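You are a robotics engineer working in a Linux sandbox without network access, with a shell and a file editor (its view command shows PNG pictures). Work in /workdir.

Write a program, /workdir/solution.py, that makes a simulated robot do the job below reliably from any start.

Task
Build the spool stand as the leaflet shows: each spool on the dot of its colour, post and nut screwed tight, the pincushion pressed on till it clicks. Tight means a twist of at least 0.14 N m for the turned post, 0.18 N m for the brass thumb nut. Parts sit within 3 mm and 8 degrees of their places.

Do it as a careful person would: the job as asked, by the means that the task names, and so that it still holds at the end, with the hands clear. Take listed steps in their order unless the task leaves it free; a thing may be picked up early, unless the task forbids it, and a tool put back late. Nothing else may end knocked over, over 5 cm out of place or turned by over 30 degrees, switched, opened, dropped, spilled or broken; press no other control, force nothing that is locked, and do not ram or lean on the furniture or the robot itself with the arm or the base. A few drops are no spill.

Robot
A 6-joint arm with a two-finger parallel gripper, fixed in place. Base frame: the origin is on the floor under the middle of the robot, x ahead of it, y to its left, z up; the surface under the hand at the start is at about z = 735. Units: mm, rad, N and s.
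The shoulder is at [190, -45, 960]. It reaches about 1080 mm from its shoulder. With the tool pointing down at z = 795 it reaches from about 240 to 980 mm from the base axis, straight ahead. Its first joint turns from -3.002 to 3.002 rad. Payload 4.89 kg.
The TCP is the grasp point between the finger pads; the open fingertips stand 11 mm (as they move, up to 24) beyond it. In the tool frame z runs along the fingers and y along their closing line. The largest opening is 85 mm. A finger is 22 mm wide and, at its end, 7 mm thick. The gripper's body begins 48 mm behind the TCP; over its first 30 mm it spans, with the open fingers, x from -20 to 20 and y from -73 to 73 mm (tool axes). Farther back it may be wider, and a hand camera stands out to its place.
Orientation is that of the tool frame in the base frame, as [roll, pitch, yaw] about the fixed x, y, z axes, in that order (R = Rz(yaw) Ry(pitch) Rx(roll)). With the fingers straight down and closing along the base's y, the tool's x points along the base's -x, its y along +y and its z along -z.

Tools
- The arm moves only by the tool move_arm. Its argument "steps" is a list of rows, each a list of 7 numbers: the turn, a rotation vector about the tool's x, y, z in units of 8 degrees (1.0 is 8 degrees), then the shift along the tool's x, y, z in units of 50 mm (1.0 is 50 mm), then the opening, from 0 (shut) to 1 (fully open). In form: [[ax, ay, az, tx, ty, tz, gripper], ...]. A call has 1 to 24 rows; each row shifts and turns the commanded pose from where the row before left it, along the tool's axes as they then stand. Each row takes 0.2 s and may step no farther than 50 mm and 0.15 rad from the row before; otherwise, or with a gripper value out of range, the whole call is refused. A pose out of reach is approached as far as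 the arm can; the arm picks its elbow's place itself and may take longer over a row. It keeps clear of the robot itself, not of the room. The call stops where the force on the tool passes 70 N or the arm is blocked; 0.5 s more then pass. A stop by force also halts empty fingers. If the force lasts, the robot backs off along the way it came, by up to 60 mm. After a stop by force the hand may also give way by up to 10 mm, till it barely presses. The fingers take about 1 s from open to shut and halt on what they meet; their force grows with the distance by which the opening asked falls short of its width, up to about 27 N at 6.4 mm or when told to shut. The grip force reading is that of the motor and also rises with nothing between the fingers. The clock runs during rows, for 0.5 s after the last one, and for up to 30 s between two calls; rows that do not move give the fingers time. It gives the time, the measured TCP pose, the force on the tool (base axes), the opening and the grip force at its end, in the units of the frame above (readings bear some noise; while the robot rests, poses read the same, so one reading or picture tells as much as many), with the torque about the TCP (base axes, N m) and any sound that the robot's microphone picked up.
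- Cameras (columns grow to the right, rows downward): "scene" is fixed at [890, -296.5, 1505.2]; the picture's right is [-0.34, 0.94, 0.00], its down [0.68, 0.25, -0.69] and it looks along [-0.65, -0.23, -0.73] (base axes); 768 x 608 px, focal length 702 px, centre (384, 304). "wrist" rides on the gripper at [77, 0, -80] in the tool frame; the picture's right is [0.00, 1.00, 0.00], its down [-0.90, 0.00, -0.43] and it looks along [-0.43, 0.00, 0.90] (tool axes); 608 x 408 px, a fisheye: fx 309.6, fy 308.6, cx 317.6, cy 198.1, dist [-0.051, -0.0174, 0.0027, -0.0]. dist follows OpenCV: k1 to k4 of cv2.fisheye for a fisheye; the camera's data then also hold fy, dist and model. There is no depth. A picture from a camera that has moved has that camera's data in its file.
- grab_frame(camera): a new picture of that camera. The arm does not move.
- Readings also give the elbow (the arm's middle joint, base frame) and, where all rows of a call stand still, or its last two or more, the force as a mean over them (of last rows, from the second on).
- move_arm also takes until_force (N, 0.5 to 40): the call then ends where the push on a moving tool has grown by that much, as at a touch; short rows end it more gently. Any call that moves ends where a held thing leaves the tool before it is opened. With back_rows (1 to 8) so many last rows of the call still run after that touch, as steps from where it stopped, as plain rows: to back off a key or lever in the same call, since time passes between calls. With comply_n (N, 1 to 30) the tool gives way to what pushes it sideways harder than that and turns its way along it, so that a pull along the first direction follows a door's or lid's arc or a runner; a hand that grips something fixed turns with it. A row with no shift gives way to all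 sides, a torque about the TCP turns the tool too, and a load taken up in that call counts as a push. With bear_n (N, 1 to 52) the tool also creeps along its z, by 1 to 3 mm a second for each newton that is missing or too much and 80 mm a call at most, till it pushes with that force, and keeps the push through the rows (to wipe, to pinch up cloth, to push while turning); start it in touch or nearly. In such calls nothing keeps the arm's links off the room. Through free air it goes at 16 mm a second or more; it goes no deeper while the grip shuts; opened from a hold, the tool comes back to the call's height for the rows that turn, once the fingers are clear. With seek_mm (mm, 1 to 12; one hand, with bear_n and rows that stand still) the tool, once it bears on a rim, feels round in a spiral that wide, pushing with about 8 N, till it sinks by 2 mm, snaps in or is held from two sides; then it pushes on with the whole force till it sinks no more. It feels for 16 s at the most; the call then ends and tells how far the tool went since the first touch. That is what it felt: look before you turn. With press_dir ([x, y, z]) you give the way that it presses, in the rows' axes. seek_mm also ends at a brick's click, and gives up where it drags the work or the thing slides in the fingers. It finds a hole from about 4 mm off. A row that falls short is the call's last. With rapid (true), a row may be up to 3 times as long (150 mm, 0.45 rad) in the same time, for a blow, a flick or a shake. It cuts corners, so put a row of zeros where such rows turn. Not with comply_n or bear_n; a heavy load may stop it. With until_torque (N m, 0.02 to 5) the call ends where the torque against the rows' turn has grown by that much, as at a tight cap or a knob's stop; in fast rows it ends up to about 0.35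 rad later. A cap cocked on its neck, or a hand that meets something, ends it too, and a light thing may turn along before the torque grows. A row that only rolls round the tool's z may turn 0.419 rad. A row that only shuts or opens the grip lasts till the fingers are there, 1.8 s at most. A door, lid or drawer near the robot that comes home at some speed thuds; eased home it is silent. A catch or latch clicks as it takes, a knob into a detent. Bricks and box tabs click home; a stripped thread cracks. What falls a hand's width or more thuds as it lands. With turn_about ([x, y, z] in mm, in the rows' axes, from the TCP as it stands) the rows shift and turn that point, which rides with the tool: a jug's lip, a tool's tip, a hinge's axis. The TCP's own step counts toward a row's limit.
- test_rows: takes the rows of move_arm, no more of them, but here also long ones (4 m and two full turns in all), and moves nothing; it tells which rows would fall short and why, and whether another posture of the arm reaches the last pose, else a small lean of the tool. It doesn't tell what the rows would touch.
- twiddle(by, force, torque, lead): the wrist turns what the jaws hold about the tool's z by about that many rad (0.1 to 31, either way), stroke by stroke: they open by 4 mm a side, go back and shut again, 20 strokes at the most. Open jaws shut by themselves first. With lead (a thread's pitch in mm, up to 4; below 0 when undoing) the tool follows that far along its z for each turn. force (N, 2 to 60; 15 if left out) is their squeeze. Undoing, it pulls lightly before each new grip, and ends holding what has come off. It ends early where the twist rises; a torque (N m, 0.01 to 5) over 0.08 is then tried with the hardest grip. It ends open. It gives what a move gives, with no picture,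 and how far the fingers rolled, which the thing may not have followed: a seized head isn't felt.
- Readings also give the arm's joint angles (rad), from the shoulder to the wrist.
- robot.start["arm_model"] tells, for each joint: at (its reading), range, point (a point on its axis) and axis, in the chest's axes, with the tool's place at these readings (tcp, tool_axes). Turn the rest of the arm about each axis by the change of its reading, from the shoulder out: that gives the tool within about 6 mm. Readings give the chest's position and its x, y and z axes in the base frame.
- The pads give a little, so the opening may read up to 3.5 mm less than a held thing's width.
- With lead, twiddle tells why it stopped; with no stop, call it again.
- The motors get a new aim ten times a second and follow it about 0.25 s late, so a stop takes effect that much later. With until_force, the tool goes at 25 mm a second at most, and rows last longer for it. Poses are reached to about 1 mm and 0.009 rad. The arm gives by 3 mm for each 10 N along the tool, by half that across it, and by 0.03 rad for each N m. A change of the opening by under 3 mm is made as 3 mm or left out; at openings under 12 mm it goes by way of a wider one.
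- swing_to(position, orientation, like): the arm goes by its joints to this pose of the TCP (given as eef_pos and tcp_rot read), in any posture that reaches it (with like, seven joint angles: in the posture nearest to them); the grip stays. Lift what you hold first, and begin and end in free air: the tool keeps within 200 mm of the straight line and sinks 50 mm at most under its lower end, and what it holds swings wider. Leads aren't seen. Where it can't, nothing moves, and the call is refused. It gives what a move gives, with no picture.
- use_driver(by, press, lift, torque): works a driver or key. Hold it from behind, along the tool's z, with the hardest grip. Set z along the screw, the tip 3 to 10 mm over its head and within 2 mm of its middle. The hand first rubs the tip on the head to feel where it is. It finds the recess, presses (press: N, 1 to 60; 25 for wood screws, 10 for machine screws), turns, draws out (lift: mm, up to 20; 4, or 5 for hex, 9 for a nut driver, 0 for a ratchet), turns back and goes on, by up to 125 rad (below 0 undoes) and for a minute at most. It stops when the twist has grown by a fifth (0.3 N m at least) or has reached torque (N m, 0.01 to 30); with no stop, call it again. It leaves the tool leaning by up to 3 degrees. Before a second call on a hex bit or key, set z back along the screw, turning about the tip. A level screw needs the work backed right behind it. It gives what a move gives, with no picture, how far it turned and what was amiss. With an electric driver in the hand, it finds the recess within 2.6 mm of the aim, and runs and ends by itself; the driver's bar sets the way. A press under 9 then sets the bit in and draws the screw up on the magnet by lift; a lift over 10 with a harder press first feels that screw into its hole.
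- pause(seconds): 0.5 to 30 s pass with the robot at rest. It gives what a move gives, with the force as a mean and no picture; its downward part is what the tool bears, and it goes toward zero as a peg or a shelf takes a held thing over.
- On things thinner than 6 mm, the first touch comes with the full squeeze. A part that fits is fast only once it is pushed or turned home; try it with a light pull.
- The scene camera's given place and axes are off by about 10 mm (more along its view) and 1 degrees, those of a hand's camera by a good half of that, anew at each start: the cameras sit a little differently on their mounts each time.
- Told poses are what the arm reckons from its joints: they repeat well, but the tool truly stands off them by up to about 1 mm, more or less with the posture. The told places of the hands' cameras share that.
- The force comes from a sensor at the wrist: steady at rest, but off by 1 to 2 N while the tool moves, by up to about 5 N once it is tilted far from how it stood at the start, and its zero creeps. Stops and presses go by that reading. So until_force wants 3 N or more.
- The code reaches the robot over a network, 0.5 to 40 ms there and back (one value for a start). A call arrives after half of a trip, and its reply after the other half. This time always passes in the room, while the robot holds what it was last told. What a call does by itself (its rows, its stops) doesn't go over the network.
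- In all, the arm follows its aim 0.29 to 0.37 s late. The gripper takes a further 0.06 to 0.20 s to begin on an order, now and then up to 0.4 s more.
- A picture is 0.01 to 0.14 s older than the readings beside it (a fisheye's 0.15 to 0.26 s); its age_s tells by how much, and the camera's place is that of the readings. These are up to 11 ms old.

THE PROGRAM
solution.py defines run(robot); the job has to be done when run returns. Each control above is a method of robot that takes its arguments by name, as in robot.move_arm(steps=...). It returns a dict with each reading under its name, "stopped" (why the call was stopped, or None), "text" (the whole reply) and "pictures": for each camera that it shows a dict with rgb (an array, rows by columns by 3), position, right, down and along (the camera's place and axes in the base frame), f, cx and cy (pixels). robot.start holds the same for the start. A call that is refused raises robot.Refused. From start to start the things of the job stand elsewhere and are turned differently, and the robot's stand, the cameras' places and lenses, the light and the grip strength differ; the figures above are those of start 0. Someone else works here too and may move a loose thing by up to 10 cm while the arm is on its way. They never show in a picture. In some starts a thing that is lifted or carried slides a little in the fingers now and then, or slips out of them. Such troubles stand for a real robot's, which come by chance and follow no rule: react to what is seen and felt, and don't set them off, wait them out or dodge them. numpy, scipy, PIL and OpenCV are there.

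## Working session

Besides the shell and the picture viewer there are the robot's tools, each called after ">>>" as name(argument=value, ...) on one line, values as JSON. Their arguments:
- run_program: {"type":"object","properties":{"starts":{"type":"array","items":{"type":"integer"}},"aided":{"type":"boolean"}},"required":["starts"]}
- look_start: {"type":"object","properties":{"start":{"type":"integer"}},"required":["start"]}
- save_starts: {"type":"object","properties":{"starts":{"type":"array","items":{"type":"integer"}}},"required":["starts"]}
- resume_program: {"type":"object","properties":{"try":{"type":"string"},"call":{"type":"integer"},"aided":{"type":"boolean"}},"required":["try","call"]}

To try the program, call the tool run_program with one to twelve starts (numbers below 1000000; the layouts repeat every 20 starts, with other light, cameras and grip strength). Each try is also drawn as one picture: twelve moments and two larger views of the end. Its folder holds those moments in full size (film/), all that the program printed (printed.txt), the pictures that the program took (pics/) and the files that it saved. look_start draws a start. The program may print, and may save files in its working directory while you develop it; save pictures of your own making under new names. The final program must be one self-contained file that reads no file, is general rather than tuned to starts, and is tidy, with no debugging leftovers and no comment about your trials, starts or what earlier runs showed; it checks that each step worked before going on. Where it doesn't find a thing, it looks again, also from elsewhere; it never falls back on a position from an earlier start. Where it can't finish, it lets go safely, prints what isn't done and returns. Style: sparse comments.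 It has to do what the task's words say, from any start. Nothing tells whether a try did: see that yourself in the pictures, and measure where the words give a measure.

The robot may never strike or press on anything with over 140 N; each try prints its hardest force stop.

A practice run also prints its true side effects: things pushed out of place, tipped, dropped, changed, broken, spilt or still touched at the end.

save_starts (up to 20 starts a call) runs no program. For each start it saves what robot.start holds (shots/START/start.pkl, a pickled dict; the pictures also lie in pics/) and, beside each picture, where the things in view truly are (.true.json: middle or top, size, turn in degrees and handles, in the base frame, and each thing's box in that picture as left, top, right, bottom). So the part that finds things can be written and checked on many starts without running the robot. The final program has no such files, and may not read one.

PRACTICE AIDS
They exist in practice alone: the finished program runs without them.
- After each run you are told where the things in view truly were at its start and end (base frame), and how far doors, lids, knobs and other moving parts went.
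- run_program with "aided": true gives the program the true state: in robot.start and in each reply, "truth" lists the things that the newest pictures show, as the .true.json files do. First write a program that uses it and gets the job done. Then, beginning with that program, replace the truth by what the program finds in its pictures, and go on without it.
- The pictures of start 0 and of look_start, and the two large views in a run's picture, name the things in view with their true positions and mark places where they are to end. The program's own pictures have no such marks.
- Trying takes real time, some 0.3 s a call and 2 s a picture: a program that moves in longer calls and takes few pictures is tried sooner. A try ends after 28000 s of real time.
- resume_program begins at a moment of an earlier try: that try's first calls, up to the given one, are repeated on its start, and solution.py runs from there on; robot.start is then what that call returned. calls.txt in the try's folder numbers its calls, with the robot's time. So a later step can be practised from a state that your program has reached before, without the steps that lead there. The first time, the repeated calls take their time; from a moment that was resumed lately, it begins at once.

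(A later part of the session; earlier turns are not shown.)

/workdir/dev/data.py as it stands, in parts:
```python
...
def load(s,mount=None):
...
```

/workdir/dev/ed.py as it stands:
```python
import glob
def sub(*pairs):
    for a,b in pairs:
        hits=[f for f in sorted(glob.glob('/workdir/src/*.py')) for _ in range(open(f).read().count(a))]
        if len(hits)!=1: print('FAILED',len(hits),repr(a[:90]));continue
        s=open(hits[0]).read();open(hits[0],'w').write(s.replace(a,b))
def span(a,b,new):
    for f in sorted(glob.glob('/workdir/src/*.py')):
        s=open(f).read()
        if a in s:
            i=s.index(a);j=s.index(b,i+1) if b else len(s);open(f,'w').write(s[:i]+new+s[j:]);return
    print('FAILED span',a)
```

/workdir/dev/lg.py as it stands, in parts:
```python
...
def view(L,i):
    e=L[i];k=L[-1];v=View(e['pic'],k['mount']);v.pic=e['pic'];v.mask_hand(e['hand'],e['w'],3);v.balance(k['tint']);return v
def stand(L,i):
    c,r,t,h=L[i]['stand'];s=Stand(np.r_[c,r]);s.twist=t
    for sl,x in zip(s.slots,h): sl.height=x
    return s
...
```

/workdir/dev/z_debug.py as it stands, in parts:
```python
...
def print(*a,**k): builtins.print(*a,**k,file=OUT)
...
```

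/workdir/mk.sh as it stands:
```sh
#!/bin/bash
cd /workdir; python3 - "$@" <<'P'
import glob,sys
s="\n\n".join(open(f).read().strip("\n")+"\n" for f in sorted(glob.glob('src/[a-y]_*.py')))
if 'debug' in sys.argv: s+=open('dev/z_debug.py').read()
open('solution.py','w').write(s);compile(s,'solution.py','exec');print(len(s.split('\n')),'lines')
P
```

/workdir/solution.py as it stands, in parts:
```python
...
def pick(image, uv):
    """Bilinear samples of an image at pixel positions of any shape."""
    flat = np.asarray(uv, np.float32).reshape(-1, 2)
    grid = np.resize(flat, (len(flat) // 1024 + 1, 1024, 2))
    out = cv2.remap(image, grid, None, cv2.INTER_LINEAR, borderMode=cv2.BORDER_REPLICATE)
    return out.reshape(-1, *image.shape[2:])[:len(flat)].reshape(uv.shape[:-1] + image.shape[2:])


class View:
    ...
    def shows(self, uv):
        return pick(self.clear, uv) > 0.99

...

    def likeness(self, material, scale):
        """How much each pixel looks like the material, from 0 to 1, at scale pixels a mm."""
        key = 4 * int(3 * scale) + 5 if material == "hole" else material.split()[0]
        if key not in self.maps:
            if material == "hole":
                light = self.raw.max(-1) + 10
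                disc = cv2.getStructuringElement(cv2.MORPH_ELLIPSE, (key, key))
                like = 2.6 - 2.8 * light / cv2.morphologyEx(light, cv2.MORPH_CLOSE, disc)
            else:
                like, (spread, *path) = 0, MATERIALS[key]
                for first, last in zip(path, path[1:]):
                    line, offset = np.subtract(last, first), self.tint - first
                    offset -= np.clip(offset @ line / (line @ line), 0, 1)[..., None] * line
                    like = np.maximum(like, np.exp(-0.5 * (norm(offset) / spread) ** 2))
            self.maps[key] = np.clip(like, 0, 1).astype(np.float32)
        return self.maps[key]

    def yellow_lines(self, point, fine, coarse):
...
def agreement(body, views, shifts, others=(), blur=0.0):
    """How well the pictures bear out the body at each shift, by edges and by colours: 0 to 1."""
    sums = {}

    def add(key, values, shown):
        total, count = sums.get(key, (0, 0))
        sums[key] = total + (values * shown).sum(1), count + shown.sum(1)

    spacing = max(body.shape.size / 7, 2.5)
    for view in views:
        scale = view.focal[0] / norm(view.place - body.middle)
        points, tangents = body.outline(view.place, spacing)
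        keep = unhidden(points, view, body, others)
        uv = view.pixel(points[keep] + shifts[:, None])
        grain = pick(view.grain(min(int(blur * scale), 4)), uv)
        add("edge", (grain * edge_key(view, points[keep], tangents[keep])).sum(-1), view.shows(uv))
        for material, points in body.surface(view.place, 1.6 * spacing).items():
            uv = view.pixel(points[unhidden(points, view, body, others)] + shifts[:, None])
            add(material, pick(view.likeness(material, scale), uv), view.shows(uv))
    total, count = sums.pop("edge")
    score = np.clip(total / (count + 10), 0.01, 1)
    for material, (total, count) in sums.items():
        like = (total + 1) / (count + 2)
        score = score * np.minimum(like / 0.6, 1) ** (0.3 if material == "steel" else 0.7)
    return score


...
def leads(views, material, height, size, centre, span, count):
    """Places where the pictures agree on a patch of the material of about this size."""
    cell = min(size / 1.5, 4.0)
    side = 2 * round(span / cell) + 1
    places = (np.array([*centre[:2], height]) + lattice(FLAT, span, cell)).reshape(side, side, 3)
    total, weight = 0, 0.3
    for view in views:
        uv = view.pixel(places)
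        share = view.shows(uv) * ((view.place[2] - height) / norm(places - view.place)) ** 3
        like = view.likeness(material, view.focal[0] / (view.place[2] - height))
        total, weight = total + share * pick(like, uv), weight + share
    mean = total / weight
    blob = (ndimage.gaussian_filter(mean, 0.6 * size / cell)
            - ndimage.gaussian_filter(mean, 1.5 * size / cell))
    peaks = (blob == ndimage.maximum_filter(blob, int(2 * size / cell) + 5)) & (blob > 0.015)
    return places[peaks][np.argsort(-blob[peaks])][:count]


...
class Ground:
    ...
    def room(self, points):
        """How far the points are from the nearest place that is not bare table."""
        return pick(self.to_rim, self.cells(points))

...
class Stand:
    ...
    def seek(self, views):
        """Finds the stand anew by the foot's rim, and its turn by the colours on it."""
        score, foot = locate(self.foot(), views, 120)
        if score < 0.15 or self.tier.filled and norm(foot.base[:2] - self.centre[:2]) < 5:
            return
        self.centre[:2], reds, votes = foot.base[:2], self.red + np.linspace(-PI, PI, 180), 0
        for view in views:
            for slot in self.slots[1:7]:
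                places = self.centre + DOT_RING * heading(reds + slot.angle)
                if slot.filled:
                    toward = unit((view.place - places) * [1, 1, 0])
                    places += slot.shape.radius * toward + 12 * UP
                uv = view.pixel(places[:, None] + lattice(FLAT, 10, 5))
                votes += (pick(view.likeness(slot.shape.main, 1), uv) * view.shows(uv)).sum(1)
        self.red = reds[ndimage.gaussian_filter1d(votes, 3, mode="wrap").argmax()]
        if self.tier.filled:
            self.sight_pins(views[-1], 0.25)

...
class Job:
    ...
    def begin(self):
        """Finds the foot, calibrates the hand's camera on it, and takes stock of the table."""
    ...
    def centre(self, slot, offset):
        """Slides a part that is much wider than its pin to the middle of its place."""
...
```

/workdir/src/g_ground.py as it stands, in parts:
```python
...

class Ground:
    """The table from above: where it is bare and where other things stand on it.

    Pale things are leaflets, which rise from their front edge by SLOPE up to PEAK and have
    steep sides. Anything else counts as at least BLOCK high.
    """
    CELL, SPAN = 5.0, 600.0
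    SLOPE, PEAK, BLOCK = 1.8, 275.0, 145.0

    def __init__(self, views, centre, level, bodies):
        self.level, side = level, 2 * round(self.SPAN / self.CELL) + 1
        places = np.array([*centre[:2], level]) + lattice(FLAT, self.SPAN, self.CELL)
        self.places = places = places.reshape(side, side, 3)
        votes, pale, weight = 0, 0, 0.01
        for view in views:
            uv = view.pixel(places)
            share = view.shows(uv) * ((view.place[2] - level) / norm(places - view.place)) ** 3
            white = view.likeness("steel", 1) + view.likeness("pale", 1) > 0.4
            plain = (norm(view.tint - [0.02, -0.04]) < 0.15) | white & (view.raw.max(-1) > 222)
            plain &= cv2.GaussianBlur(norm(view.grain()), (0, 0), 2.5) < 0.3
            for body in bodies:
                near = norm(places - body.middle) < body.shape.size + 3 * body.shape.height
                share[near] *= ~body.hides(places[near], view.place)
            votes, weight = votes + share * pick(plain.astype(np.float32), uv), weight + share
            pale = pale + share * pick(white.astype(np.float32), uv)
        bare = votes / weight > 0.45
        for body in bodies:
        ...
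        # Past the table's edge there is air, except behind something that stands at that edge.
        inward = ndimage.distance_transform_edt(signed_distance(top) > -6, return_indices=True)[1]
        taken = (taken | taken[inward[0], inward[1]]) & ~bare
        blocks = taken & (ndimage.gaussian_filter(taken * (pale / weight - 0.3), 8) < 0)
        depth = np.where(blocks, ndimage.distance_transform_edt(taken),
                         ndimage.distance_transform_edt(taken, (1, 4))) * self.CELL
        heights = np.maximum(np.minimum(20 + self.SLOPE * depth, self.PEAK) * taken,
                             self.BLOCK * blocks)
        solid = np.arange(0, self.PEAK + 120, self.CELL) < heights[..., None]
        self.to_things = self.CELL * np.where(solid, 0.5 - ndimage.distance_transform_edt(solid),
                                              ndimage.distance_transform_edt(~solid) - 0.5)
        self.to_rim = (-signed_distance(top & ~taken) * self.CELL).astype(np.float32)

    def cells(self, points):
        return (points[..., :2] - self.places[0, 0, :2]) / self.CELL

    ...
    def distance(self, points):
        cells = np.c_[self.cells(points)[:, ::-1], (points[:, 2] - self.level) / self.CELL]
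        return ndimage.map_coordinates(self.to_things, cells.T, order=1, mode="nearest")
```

View /workdir/runs/038_start110/film.png

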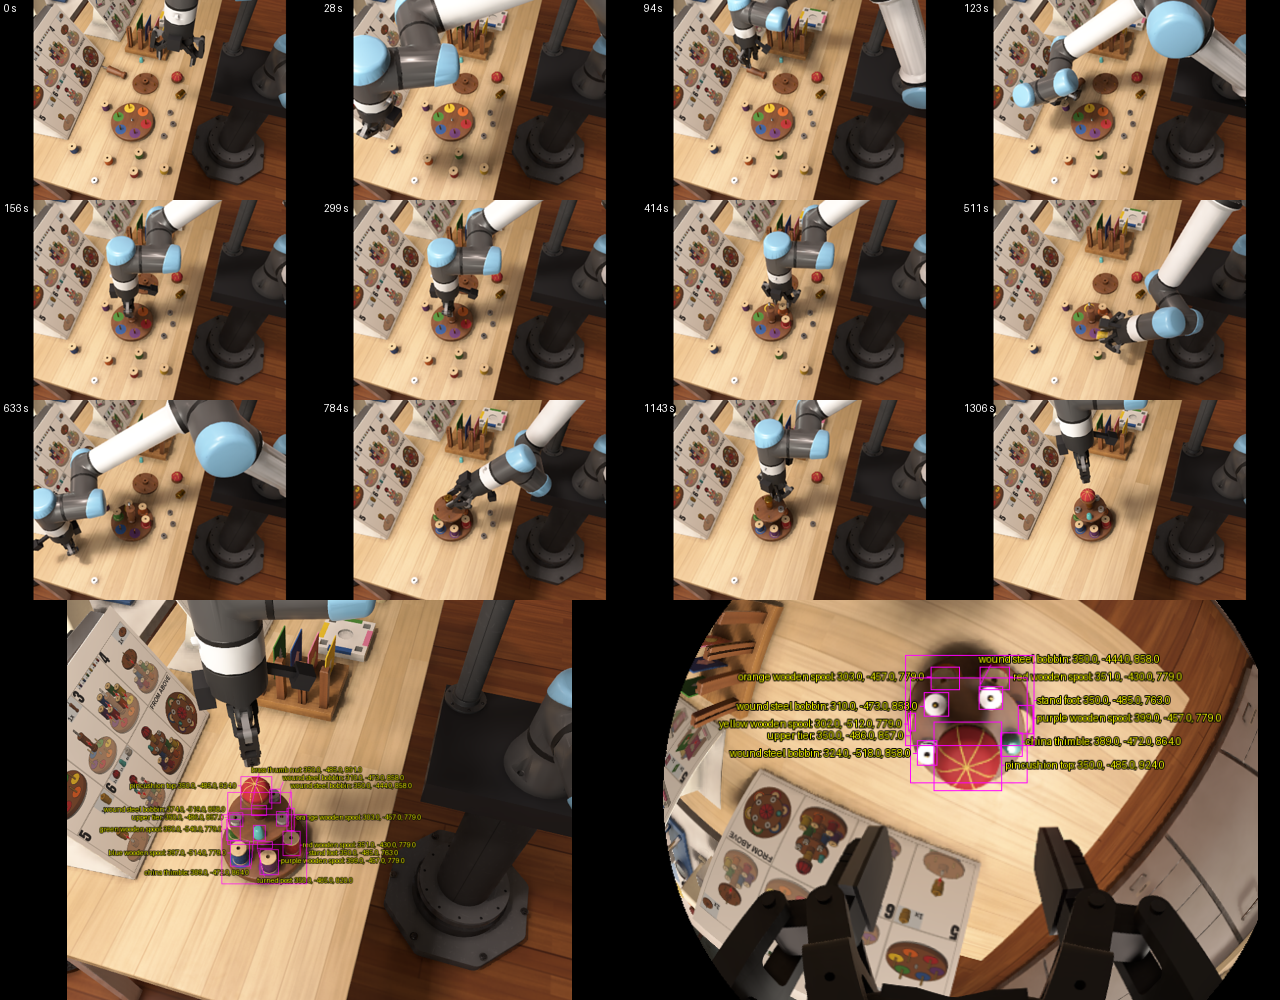

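```bash
cd /workdir; ./mk.sh; cat >> solution.py <<'P'


def run(robot):
    job = Job(robot)
    drive = job.arm.drive
    def loud(rows, **o):
        drive(rows, **o)
        t = job.arm.reading["text"]
        if "out of reach" in t or job.arm.reading["stopped"]:
            print("REACH", t.partition("as far as the arm can")[2].partition("\n")[0][:110], job.arm.reading["joint angles"], job.arm.reading["stopped"])
    job.arm.drive = loud
    try:
        job.begin()
        print("loose", len(job.room.loose), "sure", sum(b in job.room.sure for b in job.room.loose), job.stand.centre.round(1))
    except Trouble as t:
        print(t)
P
```

```text
1850 lines
```

>>> run_program(starts=[223,100,215,269,275,213,201,247], aided=true)

```text
start 223: the program ran to its end; ended at 59 s after 42 calls; force stops 0; side effects: none; picture: runs/046_start223/film.png
truly, at the start (base frame, mm): red wooden spool middle [454.0, -614.0, 755.0], turned -106.0 degrees; orange wooden spool middle [247.0, -319.0, 755.0], turned -1.0 degrees; yellow wooden spool middle [491.0, -483.0, 755.0], turned -117.0 degrees; green wooden spool middle [433.0, -396.0, 755.0], turned -106.0 degrees; blue wooden spool middle [430.0, -458.0, 755.0], turned 167.0 degrees; purple wooden spool middle [416.0, -557.0, 755.0], turned 2.0 degrees; upper tier middle [123.0, -520.0, 747.0], turned -105.0 degrees; wound steel bobbin middle [337.0, -339.0, 741.0], turned 85.0 degrees; wound steel bobbin middle [421.0, -343.0, 741.0], turned -53.0 degrees; wound steel bobbin middle [285.0, -360.0, 741.0], turned 175.0 degrees; wound steel bobbin middle [390.0, -300.0, 741.0], turned -55.0 degrees; china thimble middle [128.0, -404.0, 747.0], turned -177.0 degrees; turned post middle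 [230.0, -656.0, 750.0], turned 61.0 degrees; brass thumb nut middle [12.0, -315.0, 749.0], turned 125.0 degrees; pincushion top middle [91.0, -322.0, 754.0], turned 161.0 degrees; lantern leaflet middle [-310.0, -784.0, 868.0], turned 180.0 degrees
truly, at the end (base frame, mm): red wooden spool middle [454.0, -614.0, 755.0], turned -106.0 degrees; orange wooden spool middle [247.0, -319.0, 755.0], turned -1.0 degrees; yellow wooden spool middle [491.0, -483.0, 755.0], turned -117.0 degrees; green wooden spool middle [433.0, -396.0, 755.0], turned -106.0 degrees; blue wooden spool middle [430.0, -458.0, 755.0], turned 167.0 degrees; purple wooden spool middle [416.0, -557.0, 755.0], turned 2.0 degrees; upper tier middle [123.0, -520.0, 747.0], turned -105.0 degrees; wound steel bobbin middle [337.0, -339.0, 741.0], turned 85.0 degrees; wound steel bobbin middle [421.0, -343.0, 741.0], turned -53.0 degrees; wound steel bobbin middle [285.0, -360.0, 741.0], turned 175.0 degrees; wound steel bobbin middle [390.0, -300.0, 741.0], turned -55.0 degrees; china thimble middle [128.0, -404.0, 747.0], turned -177.0 degrees; turned post middle [230.0, -656.0, 750.0], turned 61.0 degrees; brass thumb nut middle [12.0, -315.0, 749.0], turned 125.0 degrees; pincushion top middle [91.0, -322.0, 754.0], turned 161.0 degrees; stand foot middle [300.0, -485.0, 763.0], turned 180.0 degrees
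loose 15 sure 15 [ 300.3 -484.3  758.5]

start 100: the program ran to its end; ended at 59 s after 42 calls; force stops 0; side effects: none; picture: runs/046_start100/film.png
truly, at the start (base frame, mm): red wooden spool middle [479.0, -517.0, 755.0], turned 24.0 degrees; orange wooden spool middle [318.0, -690.0, 755.0], turned 39.0 degrees; yellow wooden spool middle [494.0, -411.0, 755.0], turned 90.0 degrees; green wooden spool middle [466.0, -464.0, 755.0], turned 6.0 degrees; blue wooden spool middle [566.0, -421.0, 755.0], turned 162.0 degrees; purple wooden spool middle [497.0, -671.0, 755.0], turned 86.0 degrees; upper tier middle [159.0, -562.0, 747.0], turned -177.0 degrees; wound steel bobbin middle [613.0, -647.0, 741.0], turned 156.0 degrees; wound steel bobbin middle [412.0, -356.0, 741.0], turned -22.0 degrees; wound steel bobbin middle [240.0, -439.0, 741.0], turned -104.0 degrees; wound steel bobbin middle [537.0, -493.0, 741.0], turned 101.0 degrees; china thimble middle [187.0, -644.0, 747.0], turned 92.0 degrees; turned post middle [41.0, -641.0, 750.0], turned -29.0 degrees; brass thumb nut middle [304.0, -366.0, 749.0], turned 32.0 degrees; pincushion top middle [153.0, -380.0, 754.0], turned -91.0 degrees; lantern leaflet middle [-260.0, -834.0, 868.0], turned 180.0 degrees
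truly, at the end (base frame, mm): red wooden spool middle [479.0, -517.0, 755.0], turned 24.0 degrees; orange wooden spool middle [318.0, -690.0, 755.0], turned 39.0 degrees; yellow wooden spool middle [494.0, -411.0, 755.0], turned 90.0 degrees; green wooden spool middle [466.0, -464.0, 755.0], turned 6.0 degrees; blue wooden spool middle [566.0, -421.0, 755.0], turned 162.0 degrees; purple wooden spool middle [497.0, -671.0, 755.0], turned 86.0 degrees; upper tier middle [159.0, -562.0, 747.0], turned -177.0 degrees; wound steel bobbin middle [613.0, -647.0, 741.0], turned 156.0 degrees; wound steel bobbin middle [412.0, -356.0, 741.0], turned -22.0 degrees; wound steel bobbin middle [240.0, -439.0, 741.0], turned -104.0 degrees; wound steel bobbin middle [537.0, -493.0, 741.0], turned 101.0 degrees; china thimble middle [187.0, -644.0, 747.0], turned 92.0 degrees; turned post middle [41.0, -641.0, 750.0], turned -29.0 degrees; brass thumb nut middle [304.0, -366.0, 749.0], turned 32.0 degrees; pincushion top middle [153.0, -380.0, 754.0], turned -91.0 degrees; stand foot middle [350.0, -535.0, 763.0], turned 180.0 degrees
loose 15 sure 15 [ 351.  -535.6  758. ]

start 215: the program ran to its end; ended at 60 s after 42 calls; force stops 0; side effects: none; picture: runs/046_start215/film.png
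truly, at the start (base frame, mm): red wooden spool middle [432.0, -462.0, 755.0], turned 31.0 degrees; orange wooden spool middle [489.0, -570.0, 755.0], turned -22.0 degrees; yellow wooden spool middle [304.0, -759.0, 755.0], turned 87.0 degrees; green wooden spool middle [227.0, -726.0, 755.0], turned 44.0 degrees; blue wooden spool middle [531.0, -511.0, 755.0], turned -179.0 degrees; purple wooden spool middle [506.0, -705.0, 755.0], turned -44.0 degrees; upper tier middle [110.0, -582.0, 747.0], turned 98.0 degrees; wound steel bobbin middle [431.0, -662.0, 741.0], turned -75.0 degrees; wound steel bobbin middle [212.0, -447.0, 741.0], turned 136.0 degrees; wound steel bobbin middle [363.0, -700.0, 741.0], turned -34.0 degrees; wound steel bobbin middle [408.0, -574.0, 741.0], turned -125.0 degrees; china thimble middle [319.0, -429.0, 747.0], turned 175.0 degrees; turned post middle [18.0, -807.0, 750.0], turned 159.0 degrees; brass thumb nut middle [148.0, -716.0, 749.0], turned 80.0 degrees; pincushion top middle [122.0, -425.0, 754.0], turned 109.0 degrees; grooved post middle [-65.0, -570.0, 806.0], turned 180.0 degrees
truly, at the end (base frame, mm): red wooden spool middle [432.0, -462.0, 755.0], turned 31.0 degrees; orange wooden spool middle [489.0, -570.0, 755.0], turned -22.0 degrees; yellow wooden spool middle [304.0, -759.0, 755.0], turned 87.0 degrees; green wooden spool middle [227.0, -726.0, 755.0], turned 44.0 degrees; blue wooden spool middle [531.0, -511.0, 755.0], turned -179.0 degrees; purple wooden spool middle [506.0, -705.0, 755.0], turned -44.0 degrees; upper tier middle [110.0, -582.0, 747.0], turned 98.0 degrees; wound steel bobbin middle [431.0, -662.0, 741.0], turned -75.0 degrees; wound steel bobbin middle [212.0, -447.0, 741.0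], turned 136.0 degrees; wound steel bobbin middle [363.0, -700.0, 741.0], turned -34.0 degrees; wound steel bobbin middle [408.0, -574.0, 741.0], turned -125.0 degrees; china thimble middle [319.0, -429.0, 747.0], turned 175.0 degrees; brass thumb nut middle [148.0, -716.0, 749.0], turned 80.0 degrees; pincushion top middle [122.0, -425.0, 754.0], turned 109.0 degrees; stand foot middle [300.0, -585.0, 763.0], turned 180.0 degrees; spool stand leaflet middle [349.0, -903.0, 868.0], turned 175.0 degrees
loose 15 sure 15 [ 300.9 -584.6  758.5]

start 269: the program ran to its end; ended at 58 s after 43 calls; force stops 0; side effects: none; picture: runs/046_start269/film.png
truly, at the start (base frame, mm): red wooden spool middle [565.0, -468.0, 755.0], turned 30.0 degrees; orange wooden spool middle [429.0, -472.0, 755.0], turned -91.0 degrees; yellow wooden spool middle [503.0, -746.0, 755.0], turned -27.0 degrees; green wooden spool middle [706.0, -566.0, 755.0], turned -79.0 degrees; blue wooden spool middle [689.0, -507.0, 755.0], turned -132.0 degrees; purple wooden spool middle [745.0, -668.0, 755.0], turned 164.0 degrees; upper tier middle [315.0, -590.0, 747.0], turned -180.0 degrees; wound steel bobbin middle [358.0, -427.0, 741.0], turned -34.0 degrees; wound steel bobbin middle [617.0, -678.0, 741.0], turned -76.0 degrees; wound steel bobbin middle [609.0, -401.0, 741.0], turned -122.0 degrees; wound steel bobbin middle [684.0, -723.0, 741.0], turned -104.0 degrees; china thimble middle [481.0, -472.0, 747.0], turned -176.0 degrees; turned post middle [195.0, -727.0, 750.0], turned 161.0 degrees; brass thumb nut middle [351.0, -495.0, 749.0], turned -174.0 degrees; pincushion top middle [173.0, -445.0, 754.0], turned 55.0 degrees; star panel middle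 [45.0, -583.0, 798.0], turned 180.0 degrees
truly, at the end (base frame, mm): red wooden spool middle [565.0, -468.0, 755.0], turned 30.0 degrees; orange wooden spool middle [429.0, -472.0, 755.0], turned -91.0 degrees; yellow wooden spool middle [503.0, -746.0, 755.0], turned -27.0 degrees; green wooden spool middle [706.0, -566.0, 755.0], turned -79.0 degrees; blue wooden spool middle [689.0, -507.0, 755.0], turned -132.0 degrees; purple wooden spool middle [745.0, -668.0, 755.0], turned 164.0 degrees; upper tier middle [315.0, -590.0, 747.0], turned -180.0 degrees; wound steel bobbin middle [358.0, -427.0, 741.0], turned -34.0 degrees; wound steel bobbin middle [617.0, -678.0, 741.0], turned -76.0 degrees; wound steel bobbin middle [609.0, -401.0, 741.0], turned -122.0 degrees; wound steel bobbin middle [684.0, -723.0, 741.0], turned -104.0 degrees; china thimble middle [481.0, -472.0, 747.0], turned -176.0 degrees; turned post middle [195.0, -727.0, 750.0], turned 161.0 degrees; brass thumb nut middle [351.0, -495.0, 749.0], turned -174.0 degrees; pincushion top middle [173.0, -445.0, 754.0], turned 55.0 degrees; stand foot middle [500.0, -585.0, 763.0], turned 180.0 degrees
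REACH : row 22 (row 22: joint 3 at its end (1 is at the shoulder); short by 9.0 mm and 0.122 rad) [-1.162, 1.337, 0.0, 0.042, 0.846, 1.621, -0.08] None
loose 15 sure 15 [ 499.8 -584.   758.1]

start 275: the program ran to its end; ended at 62 s after 42 calls; force stops 0; side effects: none; picture: runs/046_start275/film.png
truly, at the start (base frame, mm): red wooden spool middle [432.0, -462.0, 755.0], turned 31.0 degrees; orange wooden spool middle [489.0, -570.0, 755.0], turned -22.0 degrees; yellow wooden spool middle [304.0, -759.0, 755.0], turned 87.0 degrees; green wooden spool middle [227.0, -726.0, 755.0], turned 44.0 degrees; blue wooden spool middle [531.0, -511.0, 755.0], turned -179.0 degrees; purple wooden spool middle [506.0, -705.0, 755.0], turned -44.0 degrees; upper tier middle [110.0, -582.0, 747.0], turned 98.0 degrees; wound steel bobbin middle [431.0, -662.0, 741.0], turned -75.0 degrees; wound steel bobbin middle [212.0, -447.0, 741.0], turned 136.0 degrees; wound steel bobbin middle [363.0, -700.0, 741.0], turned -34.0 degrees; wound steel bobbin middle [408.0, -574.0, 741.0], turned -125.0 degrees; china thimble middle [319.0, -429.0, 747.0], turned 175.0 degrees; turned post middle [18.0, -807.0, 750.0], turned 159.0 degrees; brass thumb nut middle [148.0, -716.0, 749.0], turned 80.0 degrees; pincushion top middle [122.0, -425.0, 754.0], turned 109.0 degrees
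truly, at the end (base frame, mm): red wooden spool middle [432.0, -462.0, 755.0], turned 31.0 degrees; orange wooden spool middle [489.0, -570.0, 755.0], turned -22.0 degrees; yellow wooden spool middle [304.0, -759.0, 755.0], turned 87.0 degrees; green wooden spool middle [227.0, -726.0, 755.0], turned 44.0 degrees; blue wooden spool middle [531.0, -511.0, 755.0], turned -179.0 degrees; purple wooden spool middle [506.0, -705.0, 755.0], turned -44.0 degrees; upper tier middle [110.0, -582.0, 747.0], turned 98.0 degrees; wound steel bobbin middle [431.0, -662.0, 741.0], turned -75.0 degrees; wound steel bobbin middle [212.0, -447.0, 741.0], turned 136.0 degrees; wound steel bobbin middle [363.0, -700.0, 741.0], turned -34.0 degrees; wound steel bobbin middle [408.0, -574.0, 741.0], turned -125.0 degrees; china thimble middle [319.0, -429.0, 747.0], turned 175.0 degrees; brass thumb nut middle [148.0, -716.0, 749.0], turned 80.0 degrees; pincushion top middle [122.0, -425.0, 754.0], turned 109.0 degrees; stand foot middle [300.0, -585.0, 763.0], turned 180.0 degrees; spool stand leaflet middle [349.0, -903.0, 868.0], turned 175.0 degrees
loose 15 sure 15 [ 298.6 -585.4  758.1]

start 213: the program did not end by itself; ended at 59 s after 42 calls; force stops 0; side effects: none; picture: runs/046_start213/film.png
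truly, at the start (base frame, mm): red wooden spool middle [594.0, -543.0, 755.0], turned 70.0 degrees; orange wooden spool middle [418.0, -693.0, 755.0], turned 47.0 degrees; yellow wooden spool middle [442.0, -426.0, 755.0], turned 10.0 degrees; green wooden spool middle [540.0, -484.0, 755.0], turned -39.0 degrees; blue wooden spool middle [651.0, -540.0, 755.0], turned 12.0 degrees; purple wooden spool middle [644.0, -684.0, 755.0], turned -147.0 degrees; upper tier middle [182.0, -559.0, 747.0], turned -81.0 degrees; wound steel bobbin middle [666.0, -459.0, 741.0], turned -150.0 degrees; wound steel bobbin middle [521.0, -713.0, 741.0], turned -176.0 degrees; wound steel bobbin middle [618.0, -610.0, 741.0], turned 138.0 degrees; wound steel bobbin middle [523.0, -619.0, 741.0], turned -125.0 degrees; china thimble middle [296.0, -655.0, 747.0], turned 134.0 degrees; turned post middle [147.0, -706.0, 750.0], turned -47.0 degrees; brass thumb nut middle [30.0, -460.0, 749.0], turned 163.0 degrees; pincushion top middle [217.0, -417.0, 754.0], turned 107.0 degrees
truly, at the end (base frame, mm): red wooden spool middle [594.0, -543.0, 755.0], turned 70.0 degrees; orange wooden spool middle [418.0, -693.0, 755.0], turned 47.0 degrees; yellow wooden spool middle [442.0, -426.0, 755.0], turned 10.0 degrees; green wooden spool middle [540.0, -484.0, 755.0], turned -39.0 degrees; blue wooden spool middle [651.0, -540.0, 755.0], turned 12.0 degrees; purple wooden spool middle [644.0, -684.0, 755.0], turned -147.0 degrees; upper tier middle [182.0, -559.0, 747.0], turned -81.0 degrees; wound steel bobbin middle [666.0, -459.0, 741.0], turned -150.0 degrees; wound steel bobbin middle [521.0, -713.0, 741.0], turned -176.0 degrees; wound steel bobbin middle [618.0, -610.0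, 741.0], turned 138.0 degrees; wound steel bobbin middle [523.0, -619.0, 741.0], turned -125.0 degrees; china thimble middle [296.0, -655.0, 747.0], turned 134.0 degrees; turned post middle [147.0, -706.0, 750.0], turned -47.0 degrees; brass thumb nut middle [30.0, -460.0, 749.0], turned 163.0 degrees; pincushion top middle [217.0, -417.0, 754.0], turned 107.0 degrees; stand foot middle [400.0, -535.0, 763.0], turned 180.0 degrees

start 201: the program ran to its end; ended at 60 s after 42 calls; force stops 0; side effects: none; picture: runs/046_start201/film.png
truly, at the start (base frame, mm): red wooden spool middle [657.0, -514.0, 755.0], turned 163.0 degrees; orange wooden spool middle [366.0, -426.0, 755.0], turned 84.0 degrees; yellow wooden spool middle [593.0, -501.0, 755.0], turned 124.0 degrees; green wooden spool middle [618.0, -589.0, 755.0], turned -82.0 degrees; blue wooden spool middle [586.0, -415.0, 755.0], turned -157.0 degrees; purple wooden spool middle [705.0, -590.0, 755.0], turned -29.0 degrees; upper tier middle [194.0, -614.0, 747.0], turned -100.0 degrees; wound steel bobbin middle [474.0, -440.0, 741.0], turned -165.0 degrees; wound steel bobbin middle [709.0, -446.0, 741.0], turned -95.0 degrees; wound steel bobbin middle [416.0, -446.0, 741.0], turned 115.0 degrees; wound steel bobbin middle [518.0, -723.0, 741.0], turned 135.0 degrees; china thimble middle [93.0, -489.0, 747.0], turned -140.0 degrees; turned post middle [294.0, -449.0, 750.0], turned 120.0 degrees; brass thumb nut middle [331.0, -729.0, 749.0], turned 125.0 degrees; pincushion top middle [167.0, -480.0, 754.0], turned -73.0 degrees
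truly, at the end (base frame, mm): red wooden spool middle [657.0, -514.0, 755.0], turned 163.0 degrees; orange wooden spool middle [366.0, -426.0, 755.0], turned 84.0 degrees; yellow wooden spool middle [593.0, -501.0, 755.0], turned 124.0 degrees; green wooden spool middle [618.0, -589.0, 755.0], turned -82.0 degrees; blue wooden spool middle [586.0, -415.0, 755.0], turned -157.0 degrees; purple wooden spool middle [705.0, -590.0, 755.0], turned -29.0 degrees; upper tier middle [194.0, -614.0, 747.0], turned -100.0 degrees; wound steel bobbin middle [474.0, -440.0, 741.0], turned -165.0 degrees; wound steel bobbin middle [709.0, -446.0, 741.0], turned -95.0 degrees; wound steel bobbin middle [416.0, -446.0, 741.0], turned 115.0 degrees; wound steel bobbin middle [518.0, -723.0, 741.0], turned 135.0 degrees; china thimble middle [93.0, -489.0, 747.0], turned -140.0 degrees; turned post middle [294.0, -449.0, 750.0], turned 120.0 degrees; brass thumb nut middle [331.0, -729.0, 749.0], turned 125.0 degrees; pincushion top middle [167.0, -480.0, 754.0], turned -73.0 degrees; stand foot middle [450.0, -585.0, 763.0], turned 180.0 degrees
loose 15 sure 15 [ 450.9 -584.4  757.6]

start 247: the program ran to its end; ended at 62 s after 42 calls; force stops 0; side effects: none; picture: runs/046_start247/film.png
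truly, at the start (base frame, mm): red wooden spool middle [585.0, -410.0, 755.0], turned 167.0 degrees; orange wooden spool middle [529.0, -435.0, 755.0], turned -154.0 degrees; yellow wooden spool middle [636.0, -754.0, 755.0], turned -71.0 degrees; green wooden spool middle [579.0, -585.0, 755.0], turned 13.0 degrees; blue wooden spool middle [625.0, -340.0, 755.0], turned 137.0 degrees; purple wooden spool middle [347.0, -324.0, 755.0], turned 151.0 degrees; upper tier middle [156.0, -540.0, 747.0], turned -5.0 degrees; wound steel bobbin middle [443.0, -319.0, 741.0], turned -141.0 degrees; wound steel bobbin middle [514.0, -626.0, 741.0], turned 70.0 degrees; wound steel bobbin middle [454.0, -377.0, 741.0], turned 32.0 degrees; wound steel bobbin middle [549.0, -496.0, 741.0], turned 149.0 degrees; china thimble middle [532.0, -376.0, 747.0], turned -10.0 degrees; turned post middle [161.0, -368.0, 750.0], turned 176.0 degrees; brass thumb nut middle [266.0, -349.0, 749.0], turned -162.0 degrees; pincushion top middle [167.0, -673.0, 754.0], turned -180.0 degrees; grooved post middle [35.0, -470.0, 806.0], turned 180.0 degrees
truly, at the end (base frame, mm): red wooden spool middle [585.0, -410.0, 755.0], turned 167.0 degrees; orange wooden spool middle [529.0, -435.0, 755.0], turned -154.0 degrees; yellow wooden spool middle [636.0, -754.0, 755.0], turned -71.0 degrees; green wooden spool middle [579.0, -585.0, 755.0], turned 13.0 degrees; blue wooden spool middle [625.0, -340.0, 755.0], turned 137.0 degrees; purple wooden spool middle [347.0, -324.0, 755.0], turned 151.0 degrees; upper tier middle [156.0, -540.0, 747.0], turned -5.0 degrees; wound steel bobbin middle [443.0, -319.0, 741.0], turned -141.0 degrees; wound steel bobbin middle [514.0, -626.0,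 741.0], turned 70.0 degrees; wound steel bobbin middle [454.0, -377.0, 741.0], turned 32.0 degrees; wound steel bobbin middle [549.0, -496.0, 741.0], turned 149.0 degrees; china thimble middle [532.0, -376.0, 747.0], turned -10.0 degrees; turned post middle [161.0, -368.0, 750.0], turned 176.0 degrees; brass thumb nut middle [266.0, -349.0, 749.0], turned -162.0 degrees; pincushion top middle [167.0, -673.0, 754.0], turned -180.0 degrees; stand foot middle [400.0, -485.0, 763.0], turned 180.0 degrees
loose 15 sure 15 [ 400.4 -483.4  758.7]
```

```bash
cd /workdir; ls -la runs/046_start213 runs/046_start213/pics | head -60; cat runs/046_start213/printed.txt; tail -3 runs/046_start213/calls.txt; ls -ld --time-style=full-iso runs/04*; free -m; nproc; dmesg 2>/dev/null | tail
```

```text
runs/046_start213:
total 1552
drwxr-xr-x  4 agent agent    4096 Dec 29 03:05 .
drwxr-xr-x 92 agent agent    4096 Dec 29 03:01 ..
-rw-r--r--  1 agent agent     771 Jan  1  1970 calls.txt
drwxr-xr-x  2 agent agent    4096 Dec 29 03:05 film
-rw-r--r--  1 agent agent 1477281 Jan  1  1970 film.png
drwxr-xr-x  2 agent agent    4096 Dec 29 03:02 pics
-rw-r--r--  1 agent agent       0 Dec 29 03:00 printed.txt
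-rw-r--r--  1 agent agent   86429 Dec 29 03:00 solution.py

runs/046_start213/pics:
total 5420
drwxr-xr-x 2 agent agent   4096 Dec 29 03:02 .
drwxr-xr-x 4 agent agent   4096 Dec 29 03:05 ..
-rw-r--r-- 1 agent agent    196 Jan  1  1970 000_scene.json
-rw-r--r-- 1 agent agent 647230 Jan  1  1970 000_scene.png
-rw-r--r-- 1 agent agent    264 Jan  1  1970 000_wrist.json
-rw-r--r-- 1 agent agent 318508 Jan  1  1970 000_wrist.png
-rw-r--r-- 1 agent agent    269 Jan  1  1970 005_wrist.json
-rw-r--r-- 1 agent agent 334053 Jan  1  1970 005_wrist.png
-rw-r--r-- 1 agent agent    271 Jan  1  1970 008_wrist.json
-rw-r--r-- 1 agent agent 367138 Jan  1  1970 008_wrist.png
-rw-r--r-- 1 agent agent    273 Jan  1  1970 012_wrist.json
-rw-r--r-- 1 agent agent 352983 Jan  1  1970 012_wrist.png
-rw-r--r-- 1 agent agent    272 Jan  1  1970 015_wrist.json
-rw-r--r-- 1 agent agent 347437 Jan  1  1970 015_wrist.png
-rw-r--r-- 1 agent agent    272 Jan  1  1970 019_wrist.json
-rw-r--r-- 1 agent agent 333293 Jan  1  1970 019_wrist.png
-rw-r--r-- 1 agent agent    269 Jan  1  1970 022_wrist.json
-rw-r--r-- 1 agent agent 335633 Jan  1  1970 022_wrist.png
-rw-r--r-- 1 agent agent    269 Jan  1  1970 027_wrist.json
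-rw-r--r-- 1 agent agent 340592 Jan  1  1970 027_wrist.png
-rw-r--r-- 1 agent agent    270 Jan  1  1970 031_wrist.json
-rw-r--r-- 1 agent agent 355144 Jan  1  1970 031_wrist.png
-rw-r--r-- 1 agent agent    269 Jan  1  1970 036_wrist.json
-rw-r--r-- 1 agent agent 335353 Jan  1  1970 036_wrist.png
-rw-r--r-- 1 agent agent    273 Jan  1  1970 040_wrist.json
-rw-r--r-- 1 agent agent 339134 Jan  1  1970 040_wrist.png
-rw-r--r-- 1 agent agent    273 Jan  1  1970 044_wrist.json
-rw-r--r-- 1 agent agent 365257 Jan  1  1970 044_wrist.png
-rw-r--r-- 1 agent agent    270 Jan  1  1970 047_wrist.json
-rw-r--r-- 1 agent agent 346719 Jan  1  1970 047_wrist.png
-rw-r--r-- 1 agent agent    270 Jan  1  1970 051_wrist.json
-rw-r--r-- 1 agent agent 334561 Jan  1  1970 051_wrist.png
40 57.6 s move_arm
41 58.6 s pause
42 58.6 s grab_frame
drwxr-xr-x 4 agent agent 4096 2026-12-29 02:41:28.101493074 +0000 runs/040_start100
drwxr-xr-x 4 agent agent 4096 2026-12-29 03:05:55.645427168 +0000 runs/046_start100
drwxr-xr-x 4 agent agent 4096 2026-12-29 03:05:53.289427274 +0000 runs/046_start201
drwxr-xr-x 4 agent agent 4096 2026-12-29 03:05:30.813428283 +0000 runs/046_start213
drwxr-xr-x 4 agent agent 4096 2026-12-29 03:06:05.125426742 +0000 runs/046_start215
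drwxr-xr-x 4 agent agent 4096 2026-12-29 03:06:05.753426714 +0000 runs/046_start223
drwxr-xr-x 4 agent agent 4096 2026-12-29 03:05:41.541427802 +0000 runs/046_start247
drwxr-xr-x 4 agent agent 4096 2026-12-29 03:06:03.349426822 +0000 runs/046_start269
drwxr-xr-x 4 agent agent 4096 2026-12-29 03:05:57.513427084 +0000 runs/046_start275
               total        used        free      shared  buff/cache   available
Mem:            3984         343        3605          13         254        3641
Swap:              0           0           0
2
```

```bash
cd /workdir/dev; cat > e13.py <<'E'
from ed import *
sub(('''    def likeness(self, material, scale):
        """How much each pixel looks like the material, from 0 to 1, at scale pixels a mm."""
''','''    def likeness(self, material, scale, uv):
        """How much these pixels look like the material, from 0 to 1, at scale pixels a mm."""
'''),
("""            self.maps[key] = np.clip(like, 0, 1).astype(np.float32)
        return self.maps[key]
""","""            self.maps[key] = np.uint8(np.clip(like, 0, 1) * 255 + 0.5)
        return pick(self.maps[key], uv) / np.float32(255)
"""),
("pick(view.likeness(material, scale), uv), view.shows(uv))","view.likeness(material, scale, uv), view.shows(uv))"),
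("""        like = view.likeness(material, view.focal[0] / (view.place[2] - height))
        total, weight = total + share * pick(like, uv), weight + share
""","""        like = view.likeness(material, view.focal[0] / (view.place[2] - height), uv)
        total, weight = total + share * like, weight + share
"""),
("""            white = view.likeness("steel", 1) + view.likeness("pale", 1) > 0.4
""","""            every = np.indices(view.clear.shape).transpose(1, 2, 0)[..., ::-1]
            white = view.likeness("steel", 1, every) + view.likeness("pale", 1, every) > 0.4
"""),
("(pick(view.likeness(slot.shape.main, 1), uv) * view.shows(uv))","(view.likeness(slot.shape.main, 1, uv) * view.shows(uv))"),
('''class Ground:
''','''def distance_field(solid):
    """How many cells lie between each cell of a stack of layers and the nearest solid one."""
    flat = np.square([cv2.distanceTransform(np.uint8(~layer), cv2.DIST_L2, 0).clip(0, 999)
                      for layer in solid])
    levels = np.arange(len(solid), dtype=np.float32)[:, None, None]
    return np.sqrt([(flat + (levels - level) ** 2).min(0) for level in levels])


class Ground:
'''),
("""        solid = np.arange(0, self.PEAK + 120, self.CELL) < heights[..., None]
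        self.to_things = self.CELL * np.where(solid, 0.5 - ndimage.distance_transform_edt(solid),
                                              ndimage.distance_transform_edt(~solid) - 0.5)
""","""        solid = np.arange(0, self.PEAK + 120, self.CELL)[:, None, None] < heights
        self.to_things = self.CELL * np.where(solid, 0.5 - distance_field(~solid),
                                              distance_field(solid) - 0.5)
"""),
("""        cells = np.c_[self.cells(points)[:, ::-1], (points[:, 2] - self.level) / self.CELL]
""","""        cells = np.c_[(points[:, 2] - self.level) / self.CELL, self.cells(points)[:, ::-1]]
"""),
)
E
python3 e13.py; cd ..; cat >> src/g_ground.py <<'E'
E
./mk.sh; grep -n "likeness(" solution.py; python3 dev/t_mem.py 213 new; python3 - <<'P'
import pickle,numpy as np
a,b=(pickle.load(open(f'/tmp/mem_213_{k}.pkl','rb')) for k in('old','new'))
print([(x[0]==y[0],np.abs(x[1]-y[1]).max().round(2)) for x,y in zip(a[0],b[0])])
d=np.abs(a[1]-b[1].transpose(1,2,0));print(d.max(),d.mean(),b[1].dtype)
P
```

```text
1859 lines
205:    def likeness(self, material, scale, uv):
605:            add(material, view.likeness(material, scale, uv), view.shows(uv))
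653:        like = view.likeness(material, view.focal[0] / (view.place[2] - height), uv)
881:            white = view.likeness("steel", 1, every) + view.likeness("pale", 1, every) > 0.4
1054:                votes += (view.likeness(slot.shape.main, 1, uv) * view.shows(uv)).sum(1)
start peak MB 102 now 100 cpu 0.6
views peak MB 169 now 169 cpu 0.9
spot peak MB 180 now 176 cpu 1.6
calib peak MB 200 now 200 cpu 3.3
balance peak MB 234 now 234 cpu 3.7
stock peak MB 364 now 340 cpu 40.4
ground peak MB 434 now 368 cpu 45.2
15 15 [['wood', 13, ('grain', 1), 'sheen', ('grain', 0), 9, 'cloth', 'brass', 'red', 'birch', 'orange', 'yellow', 'green', 'blue', 'purple', 'china', 'steel', 'pale'], ['wood', ('grain', 1), 13, 'steel', ('grain', 0), 'sheen', 9, 'cloth', 'brass', 'red', 'birch', 'orange', 'yellow', 'green', 'blue', 'purple', 'china', 'pale']]
[(True, np.float64(0.0)), (True, np.float64(0.0)), (True, np.float64(0.0)), (True, np.float64(0.0)), (True, np.float64(0.0)), (True, np.float64(0.0)), (True, np.float64(0.0)), (True, np.float64(0.0)), (True, np.float64(0.0)), (True, np.float64(0.0)), (True, np.float64(0.0)), (True, np.float64(0.0)), (True, np.float64(0.0)), (True, np.float64(0.0)), (True, np.float64(0.0))]
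5.0 0.00012418282468719364 float32
```

```bash
cd /workdir; cp -r src dev/src_046; ./mk.sh debug; cat dev/sum.sh
```

```text
1935 lines
#!/bin/bash
# short summary of a debug run
for d in "$@"; do for f in /workdir/runs/$d*/debug.txt; do echo "== $f"
grep -v -E "track|stand True" $f | python3 -c "
import sys,re
for l in sys.stdin:
    l=l.rstrip()
    if not l.strip(): continue
    m=re.search(r'depth (-?[\d.]+) of ([\d.]+)',l)
    if m and float(m[1])>.8*float(m[2]) and float(m[1])<float(m[2])+2 and float(m[2])>4: continue
    if 'seen True' in l and float(l.split('seen True')[1].split()[0])>.25: continue
    if ' confirm ' in l:
        sc=float(re.search(r' (\d\.\d\d) \[',l)[1]);d=[abs(float(x)) for x in re.search(r' d \[(.*?)\]',l)[1].split()]
        if sc>.35 and max(d)<4: continue
    if 'TAKE' in l and re.search(r'tilt -?0.0\d',l) and float(re.search(r' (\d\.\d\d) held',l)[1])>.3: continue
    if 'twiddle' in l and 'None' in l: continue
    print(l[:270 if 'STOCK' in l else 170])
"; grep CHANGED $f | cut -c1-150; done; done
```

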